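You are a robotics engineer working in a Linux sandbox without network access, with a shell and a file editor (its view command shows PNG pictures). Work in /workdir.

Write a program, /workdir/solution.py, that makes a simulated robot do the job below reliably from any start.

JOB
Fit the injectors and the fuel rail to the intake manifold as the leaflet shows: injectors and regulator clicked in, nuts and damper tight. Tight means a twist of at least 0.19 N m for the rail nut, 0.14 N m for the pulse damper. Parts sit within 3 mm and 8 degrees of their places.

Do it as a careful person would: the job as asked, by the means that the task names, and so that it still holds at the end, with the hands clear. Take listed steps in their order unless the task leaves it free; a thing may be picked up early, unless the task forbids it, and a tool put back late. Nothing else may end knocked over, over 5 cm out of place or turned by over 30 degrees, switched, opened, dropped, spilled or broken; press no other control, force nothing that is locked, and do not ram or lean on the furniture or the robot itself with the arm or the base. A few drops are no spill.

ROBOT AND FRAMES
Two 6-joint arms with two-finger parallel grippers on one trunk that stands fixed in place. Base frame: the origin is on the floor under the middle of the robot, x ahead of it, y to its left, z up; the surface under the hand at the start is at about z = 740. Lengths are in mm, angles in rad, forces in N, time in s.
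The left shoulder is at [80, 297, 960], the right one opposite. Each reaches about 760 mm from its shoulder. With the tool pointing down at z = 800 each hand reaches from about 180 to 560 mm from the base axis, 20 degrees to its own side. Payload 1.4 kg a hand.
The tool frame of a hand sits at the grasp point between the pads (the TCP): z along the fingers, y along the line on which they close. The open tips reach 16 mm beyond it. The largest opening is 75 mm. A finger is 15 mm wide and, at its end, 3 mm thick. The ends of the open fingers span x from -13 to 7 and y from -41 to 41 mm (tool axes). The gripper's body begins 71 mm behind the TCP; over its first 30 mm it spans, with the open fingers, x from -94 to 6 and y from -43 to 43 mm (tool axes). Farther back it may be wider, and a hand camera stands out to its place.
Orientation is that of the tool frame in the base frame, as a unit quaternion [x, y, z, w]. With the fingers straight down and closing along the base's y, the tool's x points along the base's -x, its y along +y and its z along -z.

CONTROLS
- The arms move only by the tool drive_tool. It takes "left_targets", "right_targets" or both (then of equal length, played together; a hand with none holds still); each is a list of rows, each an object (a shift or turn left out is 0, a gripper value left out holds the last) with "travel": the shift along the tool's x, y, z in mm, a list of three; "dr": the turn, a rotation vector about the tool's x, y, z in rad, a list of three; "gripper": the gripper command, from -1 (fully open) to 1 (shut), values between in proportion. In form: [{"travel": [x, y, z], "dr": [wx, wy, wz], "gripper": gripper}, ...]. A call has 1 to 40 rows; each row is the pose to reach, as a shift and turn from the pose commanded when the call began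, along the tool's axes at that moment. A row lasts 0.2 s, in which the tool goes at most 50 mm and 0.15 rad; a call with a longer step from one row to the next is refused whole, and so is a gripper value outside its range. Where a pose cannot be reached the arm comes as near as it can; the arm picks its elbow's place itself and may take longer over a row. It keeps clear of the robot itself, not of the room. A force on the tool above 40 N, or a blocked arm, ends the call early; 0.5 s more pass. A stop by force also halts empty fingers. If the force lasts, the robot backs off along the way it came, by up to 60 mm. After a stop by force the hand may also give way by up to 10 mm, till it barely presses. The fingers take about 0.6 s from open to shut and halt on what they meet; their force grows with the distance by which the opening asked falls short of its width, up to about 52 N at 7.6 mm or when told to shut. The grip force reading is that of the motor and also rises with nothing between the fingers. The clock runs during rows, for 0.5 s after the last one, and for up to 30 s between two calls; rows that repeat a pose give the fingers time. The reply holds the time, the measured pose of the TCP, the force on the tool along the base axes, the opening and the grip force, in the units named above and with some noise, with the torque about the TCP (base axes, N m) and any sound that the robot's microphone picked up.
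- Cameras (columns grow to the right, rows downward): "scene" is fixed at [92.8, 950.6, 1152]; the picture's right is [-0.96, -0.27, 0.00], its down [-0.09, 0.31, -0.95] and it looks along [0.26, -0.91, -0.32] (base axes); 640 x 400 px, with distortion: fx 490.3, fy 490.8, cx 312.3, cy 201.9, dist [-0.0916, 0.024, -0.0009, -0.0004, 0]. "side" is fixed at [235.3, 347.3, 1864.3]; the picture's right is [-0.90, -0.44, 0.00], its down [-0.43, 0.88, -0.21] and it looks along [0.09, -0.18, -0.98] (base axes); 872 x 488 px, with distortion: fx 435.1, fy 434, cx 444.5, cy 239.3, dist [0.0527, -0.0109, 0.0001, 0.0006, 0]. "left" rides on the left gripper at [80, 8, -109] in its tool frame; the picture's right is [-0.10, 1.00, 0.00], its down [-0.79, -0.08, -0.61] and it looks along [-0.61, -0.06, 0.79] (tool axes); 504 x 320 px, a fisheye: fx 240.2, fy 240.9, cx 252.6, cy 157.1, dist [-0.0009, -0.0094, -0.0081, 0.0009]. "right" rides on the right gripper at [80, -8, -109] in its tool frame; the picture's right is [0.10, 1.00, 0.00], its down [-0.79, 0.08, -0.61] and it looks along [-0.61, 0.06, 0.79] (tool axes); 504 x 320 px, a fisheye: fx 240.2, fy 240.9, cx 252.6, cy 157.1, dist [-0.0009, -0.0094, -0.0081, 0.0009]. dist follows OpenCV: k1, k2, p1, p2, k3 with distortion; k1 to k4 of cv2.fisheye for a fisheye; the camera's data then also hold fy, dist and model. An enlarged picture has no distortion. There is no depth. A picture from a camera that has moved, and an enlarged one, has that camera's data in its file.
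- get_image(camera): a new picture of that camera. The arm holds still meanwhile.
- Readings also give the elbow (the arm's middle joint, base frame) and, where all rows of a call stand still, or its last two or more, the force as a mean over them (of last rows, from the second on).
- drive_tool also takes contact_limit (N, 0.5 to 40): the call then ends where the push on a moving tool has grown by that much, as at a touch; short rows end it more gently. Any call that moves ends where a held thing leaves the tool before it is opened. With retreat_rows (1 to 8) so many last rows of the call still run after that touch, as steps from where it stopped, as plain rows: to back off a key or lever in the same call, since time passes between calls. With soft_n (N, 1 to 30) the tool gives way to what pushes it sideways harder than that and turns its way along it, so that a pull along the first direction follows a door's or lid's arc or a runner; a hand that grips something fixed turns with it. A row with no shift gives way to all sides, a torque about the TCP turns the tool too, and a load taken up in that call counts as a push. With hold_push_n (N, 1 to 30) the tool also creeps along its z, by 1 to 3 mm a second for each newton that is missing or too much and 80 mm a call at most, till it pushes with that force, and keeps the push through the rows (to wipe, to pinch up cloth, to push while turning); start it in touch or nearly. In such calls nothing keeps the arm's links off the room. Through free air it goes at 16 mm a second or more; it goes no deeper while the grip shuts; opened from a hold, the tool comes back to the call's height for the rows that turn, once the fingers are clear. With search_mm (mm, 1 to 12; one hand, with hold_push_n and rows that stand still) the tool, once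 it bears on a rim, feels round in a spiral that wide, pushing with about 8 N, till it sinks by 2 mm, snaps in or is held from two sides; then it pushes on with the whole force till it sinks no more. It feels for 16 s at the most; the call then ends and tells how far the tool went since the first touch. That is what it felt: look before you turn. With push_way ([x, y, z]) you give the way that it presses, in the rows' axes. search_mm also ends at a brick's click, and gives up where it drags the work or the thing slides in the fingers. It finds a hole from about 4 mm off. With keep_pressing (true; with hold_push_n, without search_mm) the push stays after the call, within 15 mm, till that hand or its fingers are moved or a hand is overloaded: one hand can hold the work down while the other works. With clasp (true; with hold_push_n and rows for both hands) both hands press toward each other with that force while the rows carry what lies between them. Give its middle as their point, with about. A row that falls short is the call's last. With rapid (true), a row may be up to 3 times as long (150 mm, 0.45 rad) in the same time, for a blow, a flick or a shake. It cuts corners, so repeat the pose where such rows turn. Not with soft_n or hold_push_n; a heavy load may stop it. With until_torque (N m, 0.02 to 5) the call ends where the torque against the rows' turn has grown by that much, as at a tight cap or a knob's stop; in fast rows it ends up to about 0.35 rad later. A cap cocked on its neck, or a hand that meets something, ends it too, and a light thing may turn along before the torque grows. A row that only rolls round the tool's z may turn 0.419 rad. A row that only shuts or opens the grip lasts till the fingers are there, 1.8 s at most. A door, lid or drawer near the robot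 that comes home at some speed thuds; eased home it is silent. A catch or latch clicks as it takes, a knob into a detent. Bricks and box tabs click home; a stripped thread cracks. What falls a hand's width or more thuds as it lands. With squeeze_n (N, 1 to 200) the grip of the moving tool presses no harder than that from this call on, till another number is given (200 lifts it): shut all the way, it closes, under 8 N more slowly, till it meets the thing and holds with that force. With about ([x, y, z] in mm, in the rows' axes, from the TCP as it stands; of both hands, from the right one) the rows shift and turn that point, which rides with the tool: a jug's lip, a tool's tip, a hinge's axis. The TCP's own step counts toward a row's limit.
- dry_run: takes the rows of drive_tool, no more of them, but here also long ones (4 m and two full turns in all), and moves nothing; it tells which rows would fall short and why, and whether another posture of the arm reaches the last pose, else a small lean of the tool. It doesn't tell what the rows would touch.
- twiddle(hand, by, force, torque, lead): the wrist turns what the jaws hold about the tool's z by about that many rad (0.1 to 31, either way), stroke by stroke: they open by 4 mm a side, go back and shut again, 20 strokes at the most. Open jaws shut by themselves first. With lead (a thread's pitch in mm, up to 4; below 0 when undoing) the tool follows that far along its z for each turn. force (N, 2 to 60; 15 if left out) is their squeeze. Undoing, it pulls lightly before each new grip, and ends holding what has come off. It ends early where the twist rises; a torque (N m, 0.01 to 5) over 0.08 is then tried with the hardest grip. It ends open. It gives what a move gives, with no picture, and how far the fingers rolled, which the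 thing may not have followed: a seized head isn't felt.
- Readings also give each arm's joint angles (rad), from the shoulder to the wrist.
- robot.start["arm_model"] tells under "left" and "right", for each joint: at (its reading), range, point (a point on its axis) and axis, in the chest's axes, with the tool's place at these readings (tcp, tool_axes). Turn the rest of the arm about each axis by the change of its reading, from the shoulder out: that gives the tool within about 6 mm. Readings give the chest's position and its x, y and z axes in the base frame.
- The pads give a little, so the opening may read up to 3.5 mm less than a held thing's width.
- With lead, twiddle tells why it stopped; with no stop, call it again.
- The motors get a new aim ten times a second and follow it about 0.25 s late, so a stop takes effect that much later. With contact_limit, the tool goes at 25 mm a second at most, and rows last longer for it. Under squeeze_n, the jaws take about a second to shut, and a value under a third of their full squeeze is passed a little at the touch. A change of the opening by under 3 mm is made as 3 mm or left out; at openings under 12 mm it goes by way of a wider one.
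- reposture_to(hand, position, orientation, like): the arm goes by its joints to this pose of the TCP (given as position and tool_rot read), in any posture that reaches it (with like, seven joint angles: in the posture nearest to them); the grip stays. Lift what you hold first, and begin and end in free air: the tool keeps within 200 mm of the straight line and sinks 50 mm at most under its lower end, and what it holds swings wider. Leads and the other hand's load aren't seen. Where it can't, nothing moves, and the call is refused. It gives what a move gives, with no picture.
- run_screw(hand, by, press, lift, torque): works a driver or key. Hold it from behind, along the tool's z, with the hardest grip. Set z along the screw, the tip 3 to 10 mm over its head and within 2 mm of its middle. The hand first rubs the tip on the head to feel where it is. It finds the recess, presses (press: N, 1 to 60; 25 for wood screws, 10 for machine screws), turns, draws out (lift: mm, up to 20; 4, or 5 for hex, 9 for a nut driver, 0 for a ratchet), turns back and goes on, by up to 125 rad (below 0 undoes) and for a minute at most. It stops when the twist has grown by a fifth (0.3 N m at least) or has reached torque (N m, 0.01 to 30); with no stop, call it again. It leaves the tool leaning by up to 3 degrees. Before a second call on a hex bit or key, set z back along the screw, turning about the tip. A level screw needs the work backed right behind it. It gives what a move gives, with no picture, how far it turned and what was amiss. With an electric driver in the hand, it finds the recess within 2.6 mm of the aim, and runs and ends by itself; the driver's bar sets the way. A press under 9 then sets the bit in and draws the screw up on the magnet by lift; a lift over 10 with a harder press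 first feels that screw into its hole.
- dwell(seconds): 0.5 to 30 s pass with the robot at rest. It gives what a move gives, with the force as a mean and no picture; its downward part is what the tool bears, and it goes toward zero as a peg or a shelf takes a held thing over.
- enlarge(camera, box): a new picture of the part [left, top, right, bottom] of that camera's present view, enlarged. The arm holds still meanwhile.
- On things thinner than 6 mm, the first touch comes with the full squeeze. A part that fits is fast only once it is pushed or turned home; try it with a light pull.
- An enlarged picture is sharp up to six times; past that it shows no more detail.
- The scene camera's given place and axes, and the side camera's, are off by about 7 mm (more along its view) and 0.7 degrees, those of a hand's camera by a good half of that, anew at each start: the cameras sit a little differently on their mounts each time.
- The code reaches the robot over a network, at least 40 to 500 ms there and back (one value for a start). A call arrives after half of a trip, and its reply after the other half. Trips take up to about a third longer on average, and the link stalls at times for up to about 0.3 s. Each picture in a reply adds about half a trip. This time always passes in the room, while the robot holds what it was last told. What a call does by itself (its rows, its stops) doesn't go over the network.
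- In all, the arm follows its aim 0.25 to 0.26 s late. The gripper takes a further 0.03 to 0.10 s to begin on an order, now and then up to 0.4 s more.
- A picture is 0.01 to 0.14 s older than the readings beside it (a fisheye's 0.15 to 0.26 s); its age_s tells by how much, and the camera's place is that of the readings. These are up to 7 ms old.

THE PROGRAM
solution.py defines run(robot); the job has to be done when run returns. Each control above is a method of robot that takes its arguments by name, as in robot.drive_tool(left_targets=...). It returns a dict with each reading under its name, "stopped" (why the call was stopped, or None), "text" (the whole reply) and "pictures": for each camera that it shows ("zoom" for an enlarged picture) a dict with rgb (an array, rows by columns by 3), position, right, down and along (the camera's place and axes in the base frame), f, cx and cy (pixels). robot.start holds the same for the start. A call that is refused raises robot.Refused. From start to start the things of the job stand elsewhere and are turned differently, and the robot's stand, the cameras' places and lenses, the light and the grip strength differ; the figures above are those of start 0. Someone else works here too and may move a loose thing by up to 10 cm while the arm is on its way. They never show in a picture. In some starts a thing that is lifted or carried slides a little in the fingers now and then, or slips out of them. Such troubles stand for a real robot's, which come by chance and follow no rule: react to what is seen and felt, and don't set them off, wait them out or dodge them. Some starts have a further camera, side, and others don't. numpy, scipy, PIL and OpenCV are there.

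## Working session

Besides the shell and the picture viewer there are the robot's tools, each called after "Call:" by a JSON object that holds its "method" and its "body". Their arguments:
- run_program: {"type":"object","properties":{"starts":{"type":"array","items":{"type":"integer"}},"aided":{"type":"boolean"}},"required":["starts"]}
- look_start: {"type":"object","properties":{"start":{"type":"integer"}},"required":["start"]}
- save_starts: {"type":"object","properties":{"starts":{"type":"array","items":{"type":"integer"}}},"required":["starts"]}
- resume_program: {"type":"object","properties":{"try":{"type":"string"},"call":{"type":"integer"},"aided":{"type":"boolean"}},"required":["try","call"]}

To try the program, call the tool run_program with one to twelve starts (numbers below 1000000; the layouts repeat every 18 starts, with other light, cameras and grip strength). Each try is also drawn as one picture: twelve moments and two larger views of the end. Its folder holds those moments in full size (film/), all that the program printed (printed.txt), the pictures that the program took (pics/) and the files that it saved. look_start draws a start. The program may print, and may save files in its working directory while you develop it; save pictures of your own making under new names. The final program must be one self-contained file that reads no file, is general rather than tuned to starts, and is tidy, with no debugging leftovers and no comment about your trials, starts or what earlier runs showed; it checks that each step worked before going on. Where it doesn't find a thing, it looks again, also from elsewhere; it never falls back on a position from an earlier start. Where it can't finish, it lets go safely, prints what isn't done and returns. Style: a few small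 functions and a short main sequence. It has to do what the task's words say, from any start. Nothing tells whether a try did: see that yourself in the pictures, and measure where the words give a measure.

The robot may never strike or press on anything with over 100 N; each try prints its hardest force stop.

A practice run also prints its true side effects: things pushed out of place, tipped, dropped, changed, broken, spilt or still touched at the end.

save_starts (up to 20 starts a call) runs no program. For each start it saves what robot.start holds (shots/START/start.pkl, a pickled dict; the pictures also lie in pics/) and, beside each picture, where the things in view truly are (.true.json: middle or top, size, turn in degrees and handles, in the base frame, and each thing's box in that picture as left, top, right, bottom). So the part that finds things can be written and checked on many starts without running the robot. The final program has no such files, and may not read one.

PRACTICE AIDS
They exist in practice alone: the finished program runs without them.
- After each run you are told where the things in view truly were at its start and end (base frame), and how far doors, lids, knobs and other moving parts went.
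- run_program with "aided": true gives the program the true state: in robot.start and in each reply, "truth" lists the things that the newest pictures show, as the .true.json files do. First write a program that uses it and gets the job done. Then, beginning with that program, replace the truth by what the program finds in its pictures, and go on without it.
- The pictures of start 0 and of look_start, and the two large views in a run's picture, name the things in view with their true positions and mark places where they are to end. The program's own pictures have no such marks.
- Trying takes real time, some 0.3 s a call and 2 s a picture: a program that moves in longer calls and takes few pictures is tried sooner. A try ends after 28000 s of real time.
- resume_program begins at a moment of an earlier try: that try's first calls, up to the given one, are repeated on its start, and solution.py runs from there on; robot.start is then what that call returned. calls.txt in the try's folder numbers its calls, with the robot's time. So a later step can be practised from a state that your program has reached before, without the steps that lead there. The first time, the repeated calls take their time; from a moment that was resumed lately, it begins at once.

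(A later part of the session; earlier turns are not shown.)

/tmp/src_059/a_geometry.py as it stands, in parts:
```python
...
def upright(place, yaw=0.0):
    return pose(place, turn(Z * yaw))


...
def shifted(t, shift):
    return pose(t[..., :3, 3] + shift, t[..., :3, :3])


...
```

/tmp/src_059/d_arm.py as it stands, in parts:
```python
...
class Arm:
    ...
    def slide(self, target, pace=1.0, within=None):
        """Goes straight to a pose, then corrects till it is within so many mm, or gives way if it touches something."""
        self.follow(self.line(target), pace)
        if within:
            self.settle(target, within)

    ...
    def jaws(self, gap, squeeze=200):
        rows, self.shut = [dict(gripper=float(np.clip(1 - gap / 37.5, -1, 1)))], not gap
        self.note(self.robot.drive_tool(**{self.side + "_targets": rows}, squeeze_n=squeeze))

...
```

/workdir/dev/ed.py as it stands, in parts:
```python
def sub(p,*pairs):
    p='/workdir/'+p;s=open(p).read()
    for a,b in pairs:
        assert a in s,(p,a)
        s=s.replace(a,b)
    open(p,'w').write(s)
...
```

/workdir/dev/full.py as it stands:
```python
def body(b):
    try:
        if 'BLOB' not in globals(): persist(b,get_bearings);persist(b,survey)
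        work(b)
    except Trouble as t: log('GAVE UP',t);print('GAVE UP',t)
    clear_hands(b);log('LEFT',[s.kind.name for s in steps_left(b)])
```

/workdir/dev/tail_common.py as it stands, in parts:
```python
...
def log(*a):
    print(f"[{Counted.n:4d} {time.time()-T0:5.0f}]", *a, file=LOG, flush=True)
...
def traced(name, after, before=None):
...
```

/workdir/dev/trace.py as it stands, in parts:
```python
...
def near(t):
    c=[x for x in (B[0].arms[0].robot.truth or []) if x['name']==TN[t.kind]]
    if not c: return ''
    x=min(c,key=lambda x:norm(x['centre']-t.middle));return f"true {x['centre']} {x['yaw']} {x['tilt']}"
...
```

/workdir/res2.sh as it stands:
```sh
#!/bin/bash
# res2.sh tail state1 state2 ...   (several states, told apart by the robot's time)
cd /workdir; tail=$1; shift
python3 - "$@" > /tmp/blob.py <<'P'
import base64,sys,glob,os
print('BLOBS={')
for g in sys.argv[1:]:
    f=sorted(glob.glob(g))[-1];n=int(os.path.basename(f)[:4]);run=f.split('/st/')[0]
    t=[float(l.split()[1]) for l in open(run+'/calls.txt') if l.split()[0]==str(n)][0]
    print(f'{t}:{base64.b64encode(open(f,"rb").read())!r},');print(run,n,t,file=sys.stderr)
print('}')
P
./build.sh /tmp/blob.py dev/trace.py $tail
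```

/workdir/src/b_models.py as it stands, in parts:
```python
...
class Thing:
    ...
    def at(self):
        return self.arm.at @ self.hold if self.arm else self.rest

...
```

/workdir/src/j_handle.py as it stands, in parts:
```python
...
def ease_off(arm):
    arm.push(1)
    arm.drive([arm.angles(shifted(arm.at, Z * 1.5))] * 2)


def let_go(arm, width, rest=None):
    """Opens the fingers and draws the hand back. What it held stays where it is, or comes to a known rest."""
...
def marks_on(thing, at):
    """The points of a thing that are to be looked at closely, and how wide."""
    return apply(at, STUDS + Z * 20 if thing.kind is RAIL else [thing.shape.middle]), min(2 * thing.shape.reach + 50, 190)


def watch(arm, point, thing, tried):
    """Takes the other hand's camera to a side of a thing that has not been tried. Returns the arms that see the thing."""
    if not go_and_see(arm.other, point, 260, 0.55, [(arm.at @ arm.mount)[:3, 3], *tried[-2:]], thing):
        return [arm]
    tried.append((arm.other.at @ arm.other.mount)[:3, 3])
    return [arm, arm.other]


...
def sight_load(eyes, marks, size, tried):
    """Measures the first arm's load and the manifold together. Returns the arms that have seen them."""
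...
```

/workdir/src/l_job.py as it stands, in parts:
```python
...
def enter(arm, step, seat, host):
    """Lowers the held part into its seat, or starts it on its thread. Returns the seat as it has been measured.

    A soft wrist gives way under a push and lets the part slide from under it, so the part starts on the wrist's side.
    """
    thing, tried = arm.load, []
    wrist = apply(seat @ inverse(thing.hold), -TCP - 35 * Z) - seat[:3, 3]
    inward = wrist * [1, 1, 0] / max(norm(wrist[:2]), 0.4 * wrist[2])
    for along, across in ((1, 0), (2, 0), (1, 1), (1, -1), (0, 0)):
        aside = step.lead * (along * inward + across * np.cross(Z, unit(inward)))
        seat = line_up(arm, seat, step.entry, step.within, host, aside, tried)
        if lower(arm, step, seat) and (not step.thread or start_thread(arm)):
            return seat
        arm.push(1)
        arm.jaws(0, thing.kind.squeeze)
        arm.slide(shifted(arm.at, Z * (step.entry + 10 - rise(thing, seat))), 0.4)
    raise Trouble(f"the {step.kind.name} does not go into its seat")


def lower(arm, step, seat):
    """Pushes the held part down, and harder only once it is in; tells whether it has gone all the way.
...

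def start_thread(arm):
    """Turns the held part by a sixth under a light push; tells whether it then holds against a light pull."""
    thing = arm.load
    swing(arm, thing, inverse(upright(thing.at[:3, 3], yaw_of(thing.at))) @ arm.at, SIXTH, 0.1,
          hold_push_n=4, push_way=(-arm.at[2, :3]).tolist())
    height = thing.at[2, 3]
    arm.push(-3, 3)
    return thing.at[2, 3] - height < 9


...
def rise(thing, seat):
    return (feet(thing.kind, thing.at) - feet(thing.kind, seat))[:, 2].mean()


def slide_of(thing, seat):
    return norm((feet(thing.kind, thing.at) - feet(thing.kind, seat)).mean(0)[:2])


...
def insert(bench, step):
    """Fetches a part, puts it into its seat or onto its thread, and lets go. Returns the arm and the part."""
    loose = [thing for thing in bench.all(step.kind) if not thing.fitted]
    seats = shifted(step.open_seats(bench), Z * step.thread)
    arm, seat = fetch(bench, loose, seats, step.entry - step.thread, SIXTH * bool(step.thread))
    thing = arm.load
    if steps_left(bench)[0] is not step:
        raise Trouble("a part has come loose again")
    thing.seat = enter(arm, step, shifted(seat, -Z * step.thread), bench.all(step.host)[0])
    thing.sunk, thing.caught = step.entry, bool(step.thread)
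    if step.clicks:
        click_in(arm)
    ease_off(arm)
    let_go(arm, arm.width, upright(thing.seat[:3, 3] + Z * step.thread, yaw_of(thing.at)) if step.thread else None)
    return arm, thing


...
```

```bash
cd /workdir; cut -c1-200 runs/065_start92/log.txt
```

```text
[1473   773]     start r F [-0.6  0.9  0. ] gap 19.8 load [ -0.8   0.2 123.2] z[0. 0. 1.] x[ 1.  0. -0.]
[1475   774]     truth fuel rail [([590.0, 52.0, 888.0], -90.0, 1)]
[1476   775]     soft r F [ 0.8 -0.4  0.4] gap 20.0 load [ -0.9   0.4 123.3] z[0. 0. 1.] x[ 1.  0. -0.]
[1478   776]     truth fuel rail [([590.0, 52.0, 888.0], -90.0, 1)]
[1479   777]     firm r F [-0.5 -1.2  0. ] gap 19.8 load [ -0.9   0.6 123.4] z[0. 0. 1.] x[ 1.  0. -0.]
[1481   778]     truth fuel rail [([590.0, 52.0, 888.0], -90.0, 1)]
[1491   787]   measure 0.59 1.6s r[-1.4  1.   0.7] l[-0.1  0.1  0.4] hold[ 0.6  0.1 -0.2  0.1  0.1  0. ] [  1.    2.2 140. ] z[0.   0.01 1.  ] x[ 1. -0. -0.]
[1500   795]   measure 0.60 1.8s r[0.3 0.2 0. ] l[-0.1 -0.3 -0.1] hold[-0.7  0.1  0.1  0.  -0.1 -0.2] [  0.4   1.6 125. ] z[0.01 0.   1.  ] x[ 1.   -0.   -0.01]
[1510   805]   measure 0.58 1.8s r[-0.4 -0.1 -0.8] l[ 0.  -0.1  0.2] hold[ 0.   0.  -0.   0.   0.1 -0. ] [  1.    1.4 123. ] z[-0.  0.  1.] x[1. 0. 0.]
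[1523   815]   measure 0.59 1.7s r[ 0.8 -0.5  0.1] l[ 0.1 -0.1 -0.4] hold[ 0. -0.  0.  0.  0.  0.] [  1.1  -0.1 122. ] z[0.01 0.01 1.  ] x[ 1.    0.   -0.01]
[1536   825]   measure 0.58 1.8s r[ 1.  -1.5  0.4] l[ 0.  -0.1  0.3] hold[-0.3  0.1 -0.  -0.  -0.  -0. ] [  2.    0.9 125.1] z[-0. -0.  1.] x[ 1.   -0.01  0.  ]
[1549   836]   measure 0.59 1.7s r[ 0.2 -0.3 -0.1] l[ 0.   0.3 -0.2] hold[ 0.3 -0.2  0.1 -0.  -0.1  0.1] [  1.6   1.2 125.5] z[-0.01  0.    1.  ] x[ 1.   -0.01  0.01]
[1562   847]   measure 0.59 1.9s r[-0.5  0.8 -0.2] l[-0.  -0.1 -0.1] hold[-0.1  0.1 -0.  -0.   0.1  0. ] [ -0.2   2.1 121.8] z[0.   0.01 1.  ] x[ 1.  0. -0.]
[1575   858]   measure 0.59 1.7s r[-1.4  1.8 -0.3] l[-0.  -0.2  0.1] hold[ 0.1 -0.1  0.   0.  -0.  -0. ] [ -0.6   1.6 121.7] z[0.01 0.   1.  ] x[ 1.    0.   -0.01]
[1588   868]   measure 0.59 1.6s r[ 0.5 -0.6  0.3] l[ 0.2 -0.3 -0. ] hold[-0.2  0.1 -0.   0.  -0.  -0.1] [  1.2   0.7 123.2] z[-0.  0.  1.] x[ 1. -0.  0.]
[1589   872]     lined r F [ 0.9  2.  -0.5] gap 19.8 load [  1.2   0.7 123.2] z[-0.  0.  1.] x[ 1. -0.  0.]
[1591   873]     truth fuel rail [([591.0, 51.0, 888.0], -90.0, 0)]
[1592   874]     down r F [-2.5 -1.5  0.2] gap 19.8 load [  2.1  -0.7 119.3] z[-0.01 -0.01  1.  ] x[ 1.   -0.    0.01]
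[1594   875]     truth fuel rail [([592.0, 52.0, 885.0], -90.0, 0)]
[1605   886]   measure 0.59 1.6s r[ 0.8 -1.5  0.4] l[-0.  -0.1  0.1] hold[ 0.9 -0.1 -0.2  0.   0.   0.2] [  3.2   0.6 139.1] z[-0.  0.  1.] x[ 1. -0.  0.]
[1618   897]   measure 0.59 1.8s r[0.3 0.1 0.1] l[ 0.  -0.2 -0.2] hold[-0.8  0.1  0.1 -0.   0.1 -0.1] [  0.2   1.4 125.1] z[0. 0. 1.] x[ 1. -0. -0.]
[1631   907]   measure 0.58 1.8s r[-0.5  0.7  0.1] l[0.1 0.1 0.1] hold[-0.   0.2 -0.   0.   0.  -0. ] [  0.6   2.8 122.5] z[-0.  0.  1.] x[1. 0. 0.]
[1644   919]   measure 0.58 1.8s r[-0.9  1.1  0. ] l[-0.   0.1  0.1] hold[ 0.1 -0.2  0.  -0.  -0.  -0. ] [  0.8   2.  123.6] z[ 0. -0.  1.] x[ 1.  0. -0.]
[1657   930]   measure 0.59 1.8s r[-0.  -0.4 -0.8] l[-0.  -0.2 -0.5] hold[ 0.  -0.   0.   0.  -0.1 -0. ] [  1.4   0.9 121.6] z[0.   0.01 1.  ] x[ 1. -0. -0.]
[1670   945]   measure 0.59 2.0s r[ 0.9 -1.2 -0. ] l[-0.  -0.2  0.4] hold[-0.1 -0.  -0.   0.  -0.1 -0. ] [  1.3   0.3 122.6] z[0.01 0.   1.  ] x[ 1.   -0.   -0.01]
[1683   956]   measure 0.60 1.8s r[ 0.4 -0.3  0.1] l[ 0.   0.  -0.1] hold[-0.   0.1  0.  -0.   0.   0. ] [  0.4   1.  122.5] z[0.   0.01 1.  ] x[ 1.  0. -0.]
[1684   960]     lined r F [ 2.2  1.9 -0.2] gap 19.8 load [  0.4   1.  122.5] z[0.   0.01 1.  ] x[ 1.  0. -0.]
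[1686   962]     truth fuel rail [([590.0, 52.0, 887.0], -90.0, 1)]
[1687   962]     down r F [-2.3 -3.   0.5] gap 19.8 load [ -0.1  -0.1 118.7] z[-0.01 -0.    1.  ] x[1.   0.   0.01]
[1689   964]     truth fuel rail [([591.0, 52.0, 885.0], -90.0, 0)]
[1690   964]     soft r F [0.4 0.4 0. ] gap 20.0 load [  0.3  -0.7 118.7] z[-0.01 -0.01  1.  ] x[1.   0.   0.01]
[1692   966]     truth fuel rail [([590.0, 51.0, 884.0], -90.0, 1)]
[1693   967]     down2 r F [-5.6 -4.   2.9] gap 20.0 load [  0.6   0.3 113.7] z[-0.03 -0.04  1.  ] x[ 1.   -0.    0.03]
[1695   968]     truth fuel rail [([590.0, 51.0, 881.0], -90.0, 3)]
[1706   976]   measure 0.58 1.7s r[ 0.1 -0.1  2.2] l[-0.5  0.5 -0.1] [  0.1  -0.3 102. ] z[-0. -0.  1.] x[1. 0. 0.]
[1706   977]   seated True true [589.0, 50.0, 867.0] -90.0 3
```

```bash
cd /workdir; cat > /tmp/e.py <<'E'
import sys;sys.path.insert(0,'dev')
from ed import *
sub('src/l_job.py',('''        if lower(arm, step, seat) and (not step.thread or start_thread(arm)):
''','''        if (ease_on if is_level(arm) else lower)(arm, step, seat) and (not step.thread or start_thread(arm)):
'''),('''def start_thread(arm):''','''def is_level(arm):
    """Whether the hand holds its load from the side, with one finger under it."""
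    return abs(arm.at[2, 1]) > 0.7


def ease_on(arm, step, seat):
    """Lowers the rail with a level hand, which is too soft to push, and looks whether it is on the studs."""
    thing = arm.load
    for squeeze, height in ((200, step.depth + 2), (5, 2)):
        arm.jaws(0, squeeze)
        arm.slide(shifted(arm.at, Z * (height - rise(thing, seat))), 0.15)
    marks, size = marks_on(thing, thing.at)
    sight_load(watch(arm, marks.mean(0), thing, []), marks, size, [])
    return rise(thing, seat) < step.entry - 2 and slide_of(thing, seat) < 2.5


def start_thread(arm):'''),('''    ease_off(arm)
    let_go(arm, arm.width, upright(''','''    if not is_level(arm):
        ease_off(arm)
    let_go(arm, arm.width, upright('''))
open('dev/trace.py','a').write("traced('ease_on',lambda r,arm,*a:log('  ease_on',r,near(arm.load)))\n")
E
python3 /tmp/e.py; ./res2.sh dev/full.py 'runs/064_start92/st/1473_lined*'
```

```text
2601 solution.py
runs/064_start92 1473 2423.9
```

Call:
{"method": "resume_program", "body": {"try": "runs/064_start92", "call": 1473, "aided": true}}

```text
start 92: the program ran to its end; ended at 4883 s after 1752 calls; force stops 0; side effects: none; picture: runs/066_start92/film.png
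truly, at the start (base frame, mm): injector seal middle [490.0, 398.0, 772.0], turned -90.0 degrees; injector seal middle [514.0, 366.0, 772.0], turned -90.0 degrees; injector seal middle [490.0, 334.0, 772.0], turned -90.0 degrees; injector seal middle [514.0, 302.0, 772.0], turned -90.0 degrees; rail spacer middle [492.0, -224.0, 783.0], turned -90.0 degrees; rail spacer middle [492.0, -274.0, 783.0], turned -90.0 degrees; fuel rail middle [451.0, 80.0, 777.0], turned -95.0 degrees; fuel injector middle [666.0, 481.0, 749.0], turned 76.0 degrees; fuel injector middle [802.0, 445.0, 749.0], turned -67.0 degrees; fuel injector middle [528.0, 233.0, 760.0], turned 72.0 degrees; fuel injector middle [427.0, 424.0, 749.0], turned -8.0 degrees; rail nut middle [552.0, -224.0, 771.0], turned -90.0 degrees; rail nut middle [552.0, -274.0, 771.0], turned -90.0 degrees; pressure regulator middle [413.0, -177.0, 758.0], turned -179.0 degrees; pulse damper middle [522.0, -317.0, 781.0], turned -90.0 degrees; fittings board middle [567.0, -269.0, 753.0], turned -90.0 degrees
truly, at the end (base frame, mm): injector seal middle [575.0, -82.0, 789.0], turned -102.0 degrees; injector seal middle [575.0, 6.0, 789.0], turned -135.0 degrees; injector seal middle [575.0, 182.0, 789.0], turned -131.0 degrees; injector seal middle [575.0, 94.0, 789.0], turned -64.0 degrees; rail spacer middle [602.0, 138.0, 855.0], turned -30.0 degrees; rail spacer middle [602.0, -38.0, 855.0], turned -94.0 degrees; fuel rail middle [590.0, 50.0, 867.0], turned -90.0 degrees; fuel injector middle [566.0, 94.0, 816.0], turned -92.0 degrees; fuel injector middle [566.0, -82.0, 816.0], turned -89.0 degrees; fuel injector middle [567.0, 6.0, 816.0], turned -89.0 degrees; fuel injector middle [566.0, 182.0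, 816.0], turned -89.0 degrees; rail nut middle [601.0, 138.0, 883.0], turned 141.0 degrees; rail nut middle [601.0, -38.0, 883.0], turned -52.0 degrees; pressure regulator middle [575.0, -117.0, 902.0], turned -88.0 degrees; pulse damper middle [576.0, 210.0, 896.0], turned -156.0 degrees; fittings board middle [567.0, -269.0, 753.0], turned -90.0 degrees
Trouble: the rail does not go into its seat.
```

```bash
cd /workdir; grep -v 'measure\|look \|hold \|FORCE' runs/066_start92/log.txt | cut -c1-170 | head -120
```

```text
[1635   138]   ease_on False true [592.0, 50.0, 882.0] -91.0 3
[1636   140]    !! drive_tool None {} ['heard: pop']
[1638   141]    !! drive_tool None {} ['heard: snap']
[1766   251]   ease_on False true [593.0, 50.0, 882.0] -91.0 3
[1831   310]   ease_on False true [592.0, 50.0, 882.0] -91.0 3
[1910   377]   ease_on False true [592.0, 50.0, 882.0] -91.0 3
[1911   379]    !! drive_tool None {} ['heard: pop, pop']
[1913   381]    !! drive_tool None {} ['heard: snap']
[2014   463]   ease_on False true [592.0, 51.0, 881.0] -92.0 4
[2017   468] TROUBLE the rail does not go into its seat  <enter <insert <fit_part <fit_next <persist
[2025   476] recovered None
[2025   476] PUT_AWAY right
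[2028   484]     push3  r F [-4.7 -2.6  2. ] gap 19.8 load [ -48.9 -107.6   41.3] z[-1.    0.01  0.01] x[-0.01 -0.01 -1.  ]
[2033   493] grip left injector h74 t0.60 [ 0. 44. 36.] z[0. 0. 1.] x[ 1.   -0.02  0.  ]
[2048   499]     gripped l F [-1.3 -0.1  0.5] gap 9.8 [  0.6  44.6 111.8]
[2049   500]    !! drive_tool None {} ['heard: pop']
[2095   541]     push4  l F [-3.2  1.5  5.1] gap 9.8 load [ 2.5 42.7 35.7] z[-0.01  0.01  1.  ] x[ 1.   -0.01  0.01]
[2096   543]     press6 l F [-2.5  0.6  6.3] gap 9.8 load [ 2.9 42.7 35.6] z[-0.02  0.01  1.  ] x[ 1.   -0.01  0.02]
[2097   544]     push3  l F [-1.2 -0.1  4.6] gap 9.8 load [ 3.2 42.9 36.1] z[-0.02  0.01  1.  ] x[ 1.   -0.01  0.02]
[2098   545]    !! drive_tool None {} ['heard: snap']
[2098   545]     press23 l F [-8.5  1.9  4. ] gap 9.8 load [-0.2 44.6 34.6] z[-0.    0.01  1.  ] x[ 1.   -0.01  0.  ]
[2109   552]   seated True true [566.0, 94.0, 816.0] -92.0 0
[2109   552] FITTED injector 3176s cpu 132s mem 234M
[2110   554] grip right rail h18 t1.50 [ -48.1 -107.3   42.6] z[-1.    0.01  0.  ] x[-0.   -0.01 -1.  ]
[2126   562]     gripped r F [-3.8 -1.4  3.8] gap 19.8 [ -67.8 -129.8   38.2]
[2186   625]   ease_on True true [591.0, 51.0, 881.0] -91.0 3
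[2196   633]   seated True true [589.0, 50.0, 867.0] -90.0 3
[2196   633] FITTED rail 3294s cpu 155s mem 234M
[2197   635] grip right nut h10 t0.75 [ -25.7 -326.1   24.1] z[-0.01  0.    1.  ] x[-1.    0.   -0.01]
[2210   641]     gripped r F [-1.2  0.5  0.6] gap 12.0 [ -18.3 -328.3   37.3]
[2339   738]     push4  r F [ 1.4 -1.5  5.7] gap 12.0 load [ 25.1 -87.2 142.1] z[-0.01  0.    1.  ] x[-0.49 -0.87 -0.  ]
[2340   739]     swing 1.05 False [ 29.7 -90.  152. ] Mz 0.02 gap 12.0 z 141.0 true [601.0, -38.0, 890.0] -88.0 0
[2341   742]     push-3  r F [-0.1 -1.2 -6.2] gap 12.0 load [ 26.2 -88.7 144. ] z[0.   0.02 1.  ] x[-1.   -0.01  0.  ]
[2341   742]   thread True true [601.0, -38.0, 890.0] -88.0 0
[2345   744]   strokes left -0.43 ('t0.90', array([ 0.  , -1.05]))
[2345   744]   strokes right -0.11 ('t0.75', array([-5.24, -6.28]))
[2353   749]     swing 1.05 False [ 24.4 -88.7 156.7] Mz 0.02 gap 12.0 z 145.2 true [601.0, -38.0, 890.0] -149.0 0
[2358   753]     swing 1.06 False [ 26.7 -88.4 156.8] Mz 0.05 gap 12.0 z 145.0 true [601.0, -38.0, 890.0] 151.0 0
[2363   756]     swing 1.06 False [ 26.5 -88.3 156.8] Mz 0.05 gap 12.0 z 144.8 true [601.0, -38.0, 890.0] 91.0 0
[2368   760]     swing 1.06 False [ 26.8 -87.9 156. ] Mz 0.09 gap 12.0 z 144.6 true [601.0, -38.0, 889.0] 31.0 0
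[2373   763]     swing 1.06 False [ 27.  -88.  157.3] Mz 0.07 gap 12.0 z 144.4 true [601.0, -38.0, 889.0] -29.0 0
[2378   767]     swing 1.06 False [ 26.9 -88.1 157.6] Mz 0.08 gap 12.0 z 144.2 true [601.0, -38.0, 889.0] -90.0 0
[2383   770]     swing 1.05 False [ 26.3 -88.7 156.4] Mz 0.06 gap 12.0 z 143.9 true [601.0, -38.0, 889.0] -149.0 0
[2388   774]     swing 1.05 False [ 26.5 -88.7 155.9] Mz 0.07 gap 12.0 z 143.7 true [601.0, -38.0, 889.0] 151.0 0
[2393   777]     swing 1.05 False [ 26.1 -88.1 155.5] Mz 0.07 gap 12.0 z 143.5 true [601.0, -38.0, 888.0] 91.0 0
[2398   780]     swing 1.06 False [ 27.9 -88.4 156.5] Mz 0.05 gap 12.0 z 143.3 true [601.0, -38.0, 888.0] 31.0 0
[2403   783]     swing 1.06 False [ 26.6 -88.9 155.7] Mz 0.06 gap 12.0 z 143.1 true [601.0, -38.0, 888.0] -29.0 0
[2408   786]     swing 1.05 False [ 25.9 -88.3 153.8] Mz 0.04 gap 12.0 z 142.9 true [601.0, -38.0, 888.0] -89.0 0
[2416   791]     swing 1.05 False [ 25.  -88.3 154.6] Mz 0.07 gap 12.0 z 142.7 true [601.0, -38.0, 887.0] -149.0 0
[2421   794]     swing 1.05 False [ 27.  -88.5 154.9] Mz 0.04 gap 12.0 z 142.5 true [601.0, -38.0, 887.0] 151.0 0
[2426   798]     swing 1.06 False [ 26.3 -88.4 154.5] Mz 0.0 gap 12.0 z 142.3 true [601.0, -38.0, 887.0] 90.0 0
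[2431   801]     swing 1.05 False [ 26.5 -88.6 154.6] Mz 0.05 gap 12.0 z 142.1 true [601.0, -38.0, 887.0] 31.0 0
[2436   804]     swing 1.06 False [ 27.2 -89.6 153.6] Mz -0.02 gap 12.0 z 141.9 true [601.0, -38.0, 887.0] -29.0 0
[2441   808]     swing 1.05 False [ 26.5 -89.1 153.2] Mz 0.08 gap 12.0 z 141.7 true [601.0, -38.0, 886.0] -89.0 0
[2446   811]     swing 1.05 False [ 25.1 -88.4 152.7] Mz 0.05 gap 12.0 z 141.5 true [601.0, -38.0, 886.0] -149.0 0
[2451   815]     swing 1.05 False [ 26.6 -88.5 153.9] Mz 0.05 gap 12.0 z 141.2 true [601.0, -38.0, 886.0] 151.0 0
[2456   818]     swing 1.06 False [ 27.5 -88.3 153.7] Mz 0.07 gap 12.0 z 141.0 true [601.0, -38.0, 886.0] 90.0 0
[2461   821]     swing 1.05 False [ 27.3 -88.3 152.9] Mz 0.06 gap 12.0 z 140.8 true [601.0, -38.0, 886.0] 31.0 0
[2466   824]     swing 1.06 False [ 27.1 -88.5 152.8] Mz 0.05 gap 12.0 z 140.6 true [601.0, -38.0, 885.0] -29.0 0
[2471   827]     swing 1.06 False [ 27.3 -88.5 153. ] Mz 0.05 gap 12.0 z 140.4 true [601.0, -38.0, 885.0] -89.0 0
[2479   834]     swing 1.06 False [ 25.1 -88.3 152.2] Mz 0.05 gap 12.0 z 140.2 true [601.0, -38.0, 885.0] -149.0 0
[2484   838]     swing 1.06 False [ 26.1 -88.8 152.7] Mz 0.08 gap 11.8 z 140.0 true [601.0, -38.0, 885.0] 150.0 0
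[2489   843]     swing 1.05 False [ 27.2 -88.4 151.6] Mz 0.03 gap 12.0 z 139.8 true [601.0, -38.0, 885.0] 90.0 0
[2494   848]     swing 1.05 False [ 26.  -88.4 151.3] Mz 0.03 gap 12.0 z 139.6 true [601.0, -38.0, 884.0] 30.0 0
[2499   854]     swing 1.05 False [ 26.5 -88.3 150.6] Mz 0.08 gap 12.0 z 139.4 true [601.0, -38.0, 884.0] -29.0 0
[2504   859]     swing 1.06 False [ 26.  -88.7 151.3] Mz 0.07 gap 12.0 z 139.2 true [601.0, -38.0, 884.0] -90.0 0
[2509   865]     swing 1.05 False [ 26.3 -88.8 151.2] Mz 0.06 gap 12.0 z 138.9 true [601.0, -38.0, 884.0] -149.0 0
[2514   871]     swing 1.05 False [ 27.2 -88.4 151.8] Mz 0.06 gap 12.0 z 138.7 true [601.0, -38.0, 884.0] 151.0 0
[2519   879]     swing 1.06 False [ 28.2 -88.4 151.3] Mz 0.07 gap 12.0 z 138.5 true [601.0, -38.0, 883.0] 91.0 0
[2524   886]     swing 1.06 False [ 26.7 -88.2 151.1] Mz 0.04 gap 12.0 z 138.3 true [601.0, -38.0, 883.0] 31.0 0
[2529   894]     swing 1.05 False [ 26.6 -89.2 151.5] Mz 0.08 gap 11.8 z 138.1 true [601.0, -38.0, 883.0] -29.0 0
[2534   898]     swing 1.06 True [ 25.8 -87.8 151. ] Mz -0.09 gap 12.0 z 137.9 true [601.0, -38.0, 883.0] -33.0 0
[2549   917]     tighten 0.39 0.39 0.70 0.39 12.0 true [601.0, -38.0, 883.0] -52.0 0
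[2558   924]   seated True true [601.0, -38.0, 883.0] -52.0 0
[2558   924] FITTED nut 3815s cpu 178s mem 234M
[2559   926] grip right nut h10 t0.00 [ -25.4 -275.9   23.1] z[-0.01 -0.    1.  ] x[-0.5  -0.87 -0.01]
[2574   932]     gripped r F [2.8 1.  0.2] gap 12.0 [ -24.6 -278.    36.1]
[2577   934] SET_DOWN right [-150.    0.    8.] z[0. 0. 1.] x[0.5  0.87 0.  ]
[2598   956]     push4  r F [2.5 2.2 6.3] gap 12.0 load [-149.1   -0.8    6.4] z[-0.    0.01  1.  ] x[ 0.52  0.85 -0.01]
[2603   959] grip left nut h10 t0.60 [-149.1   -0.2    7.3] z[-0.    0.01  1.  ] x[ 0.52  0.85 -0.01]
[2615   964]     gripped l F [-1.7  1.7  1. ] gap 12.0 [-150.7    1.    17.8]
[2647   995]     push4  l F [ 2.5 -1.5  7.1] gap 12.0 load [ 26.   88.3 143.8] z[-0.01  0.02  1.  ] x[-0.7   0.72 -0.02]
[2648   997]     swing 1.05 False [ 23.1  88.8 154.1] Mz 0.09 gap 12.0 z 142.9 true [601.0, 138.0, 890.0] 105.0 0
[2649   999]     push-3  l F [-3.4  0.9 -6.4] gap 12.0 load [ 23.8  87.5 145.9] z[0.04 0.01 1.  ] x[ 0.27  0.96 -0.02]
[2649   999]   thread True true [601.0, 138.0, 890.0] 105.0 0
[2653  1001]   strokes left 0.05 ('t0.60', array([-6.02, -7.07]))
[2653  1001]   strokes right -1.11 ('t1.20', array([-5.24, -6.28]))
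[2661  1007]     swing 1.04 False [ 24.5  89.7 157.1] Mz 0.01 gap 12.0 z 145.2 true [601.0, 138.0, 890.0] 46.0 0
[2666  1010]     swing 1.06 False [ 26.2  88.4 158. ] Mz 0.07 gap 12.0 z 145.0 true [601.0, 138.0, 890.0] -13.0 0
[2671  1014]     swing 1.06 False [ 25.   88.  157.2] Mz 0.05 gap 12.0 z 144.8 true [601.0, 138.0, 890.0] -73.0 0
[2676  1017]     swing 1.06 False [ 26.1  89.2 156.6] Mz 0.06 gap 12.0 z 144.6 true [601.0, 138.0, 889.0] -134.0 0
[2681  1021]     swing 1.05 False [ 25.6  89.  156.9] Mz -0.01 gap 12.0 z 144.4 true [601.0, 138.0, 889.0] 167.0 0
[2686  1024]     swing 1.06 False [ 24.9  89.5 156.8] Mz 0.07 gap 12.0 z 144.2 true [601.0, 138.0, 889.0] 107.0 0
[2691  1027]     swing 1.06 False [ 25.9  88.4 156.4] Mz 0.02 gap 12.0 z 144.0 true [601.0, 138.0, 889.0] 46.0 0
[2696  1031]     swing 1.06 False [ 25.5  88.8 155.6] Mz 0.05 gap 12.0 z 143.7 true [601.0, 138.0, 889.0] -13.0 0
[2701  1034]     swing 1.06 False [ 26.4  88.3 156. ] Mz 0.03 gap 12.0 z 143.5 true [601.0, 138.0, 888.0] -74.0 0
[2706  1037]     swing 1.06 False [ 25.1  89.  155.9] Mz 0.02 gap 12.0 z 143.3 true [601.0, 138.0, 888.0] -134.0 0
[2711  1041]     swing 1.06 False [ 25.6  89.4 154.1] Mz 0.07 gap 12.0 z 143.1 true [601.0, 138.0, 888.0] 166.0 0
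[2716  1044]     swing 1.06 False [ 25.4  88.4 155.5] Mz 0.03 gap 12.0 z 142.9 true [601.0, 138.0, 888.0] 107.0 0
[2724  1050]     swing 1.06 False [ 26.   89.  154.8] Mz 0.1 gap 12.0 z 142.7 true [601.0, 138.0, 887.0] 46.0 0
[2729  1053]     swing 1.05 False [ 25.5  89.8 153.5] Mz 0.07 gap 12.0 z 142.5 true [601.0, 138.0, 887.0] -14.0 0
[2734  1056]     swing 1.06 False [ 25.9  87.9 155.5] Mz 0.08 gap 12.0 z 142.3 true [601.0, 138.0, 887.0] -74.0 0
[2739  1059]     swing 1.06 False [ 25.5  88.3 155.2] Mz 0.02 gap 12.0 z 142.1 true [601.0, 138.0, 887.0] -134.0 0
[2744  1062]     swing 1.06 False [ 25.6  89.4 154.2] Mz 0.04 gap 12.0 z 141.9 true [601.0, 138.0, 887.0] 166.0 0
[2749  1066]     swing 1.06 False [ 25.5  88.  154.5] Mz 0.03 gap 12.0 z 141.7 true [601.0, 138.0, 886.0] 107.0 0
[2754  1069]     swing 1.06 False [ 25.1  89.8 153.1] Mz 0.04 gap 12.0 z 141.5 true [601.0, 138.0, 886.0] 46.0 0
[2759  1072]     swing 1.06 False [ 26.2  89.  154.2] Mz 0.05 gap 12.0 z 141.2 true [601.0, 138.0, 886.0] -14.0 0
[2764  1076]     swing 1.06 False [ 25.6  88.9 153.3] Mz 0.04 gap 12.0 z 141.0 true [601.0, 138.0, 886.0] -73.0 0
[2769  1079]     swing 1.06 False [ 25.6  90.  151.7] Mz 0.05 gap 12.0 z 140.8 true [601.0, 138.0, 886.0] -134.0 0
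[2774  1083]     swing 1.06 False [ 24.7  89.4 152.4] Mz 0.06 gap 12.0 z 140.6 true [601.0, 138.0, 885.0] 167.0 0
[2779  1086]     swing 1.06 False [ 25.9  88.  152.9] Mz -0.01 gap 12.0 z 140.4 true [601.0, 138.0, 885.0] 107.0 0
[2787  1093]     swing 1.06 False [ 25.9  89.8 151.9] Mz 0.04 gap 12.0 z 140.2 true [601.0, 138.0, 885.0] 46.0 0
[2792  1098]     swing 1.06 False [ 25.4  89.4 151.6] Mz 0.06 gap 12.0 z 140.0 true [601.0, 138.0, 885.0] -13.0 0
[2797  1101]     swing 1.07 False [ 25.8  87.8 151.8] Mz 0.07 gap 12.0 z 139.8 true [601.0, 138.0, 885.0] -74.0 0
[2802  1106]     swing 1.06 False [ 26.   88.4 151.7] Mz 0.06 gap 12.0 z 139.6 true [601.0, 138.0, 884.0] -134.0 0
[2807  1110]     swing 1.05 False [ 26.1  88.9 152. ] Mz 0.03 gap 12.0 z 139.4 true [601.0, 138.0, 884.0] 166.0 0
[2812  1114]     swing 1.06 False [ 26.3  89.1 151.5] Mz 0.06 gap 12.0 z 139.2 true [601.0, 138.0, 884.0] 107.0 0
[2817  1119]     swing 1.06 False [ 25.2  89.9 152.1] Mz 0.07 gap 12.0 z 139.0 true [601.0, 138.0, 884.0] 46.0 0
[2822  1125]     swing 1.06 False [ 24.8  89.1 151.5] Mz 0.06 gap 12.0 z 138.7 true [601.0, 138.0, 884.0] -14.0 0
[2827  1130]     swing 1.06 False [ 25.1  88.2 150.3] Mz 0.03 gap 12.0 z 138.5 true [601.0, 138.0, 883.0] -73.0 0
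```

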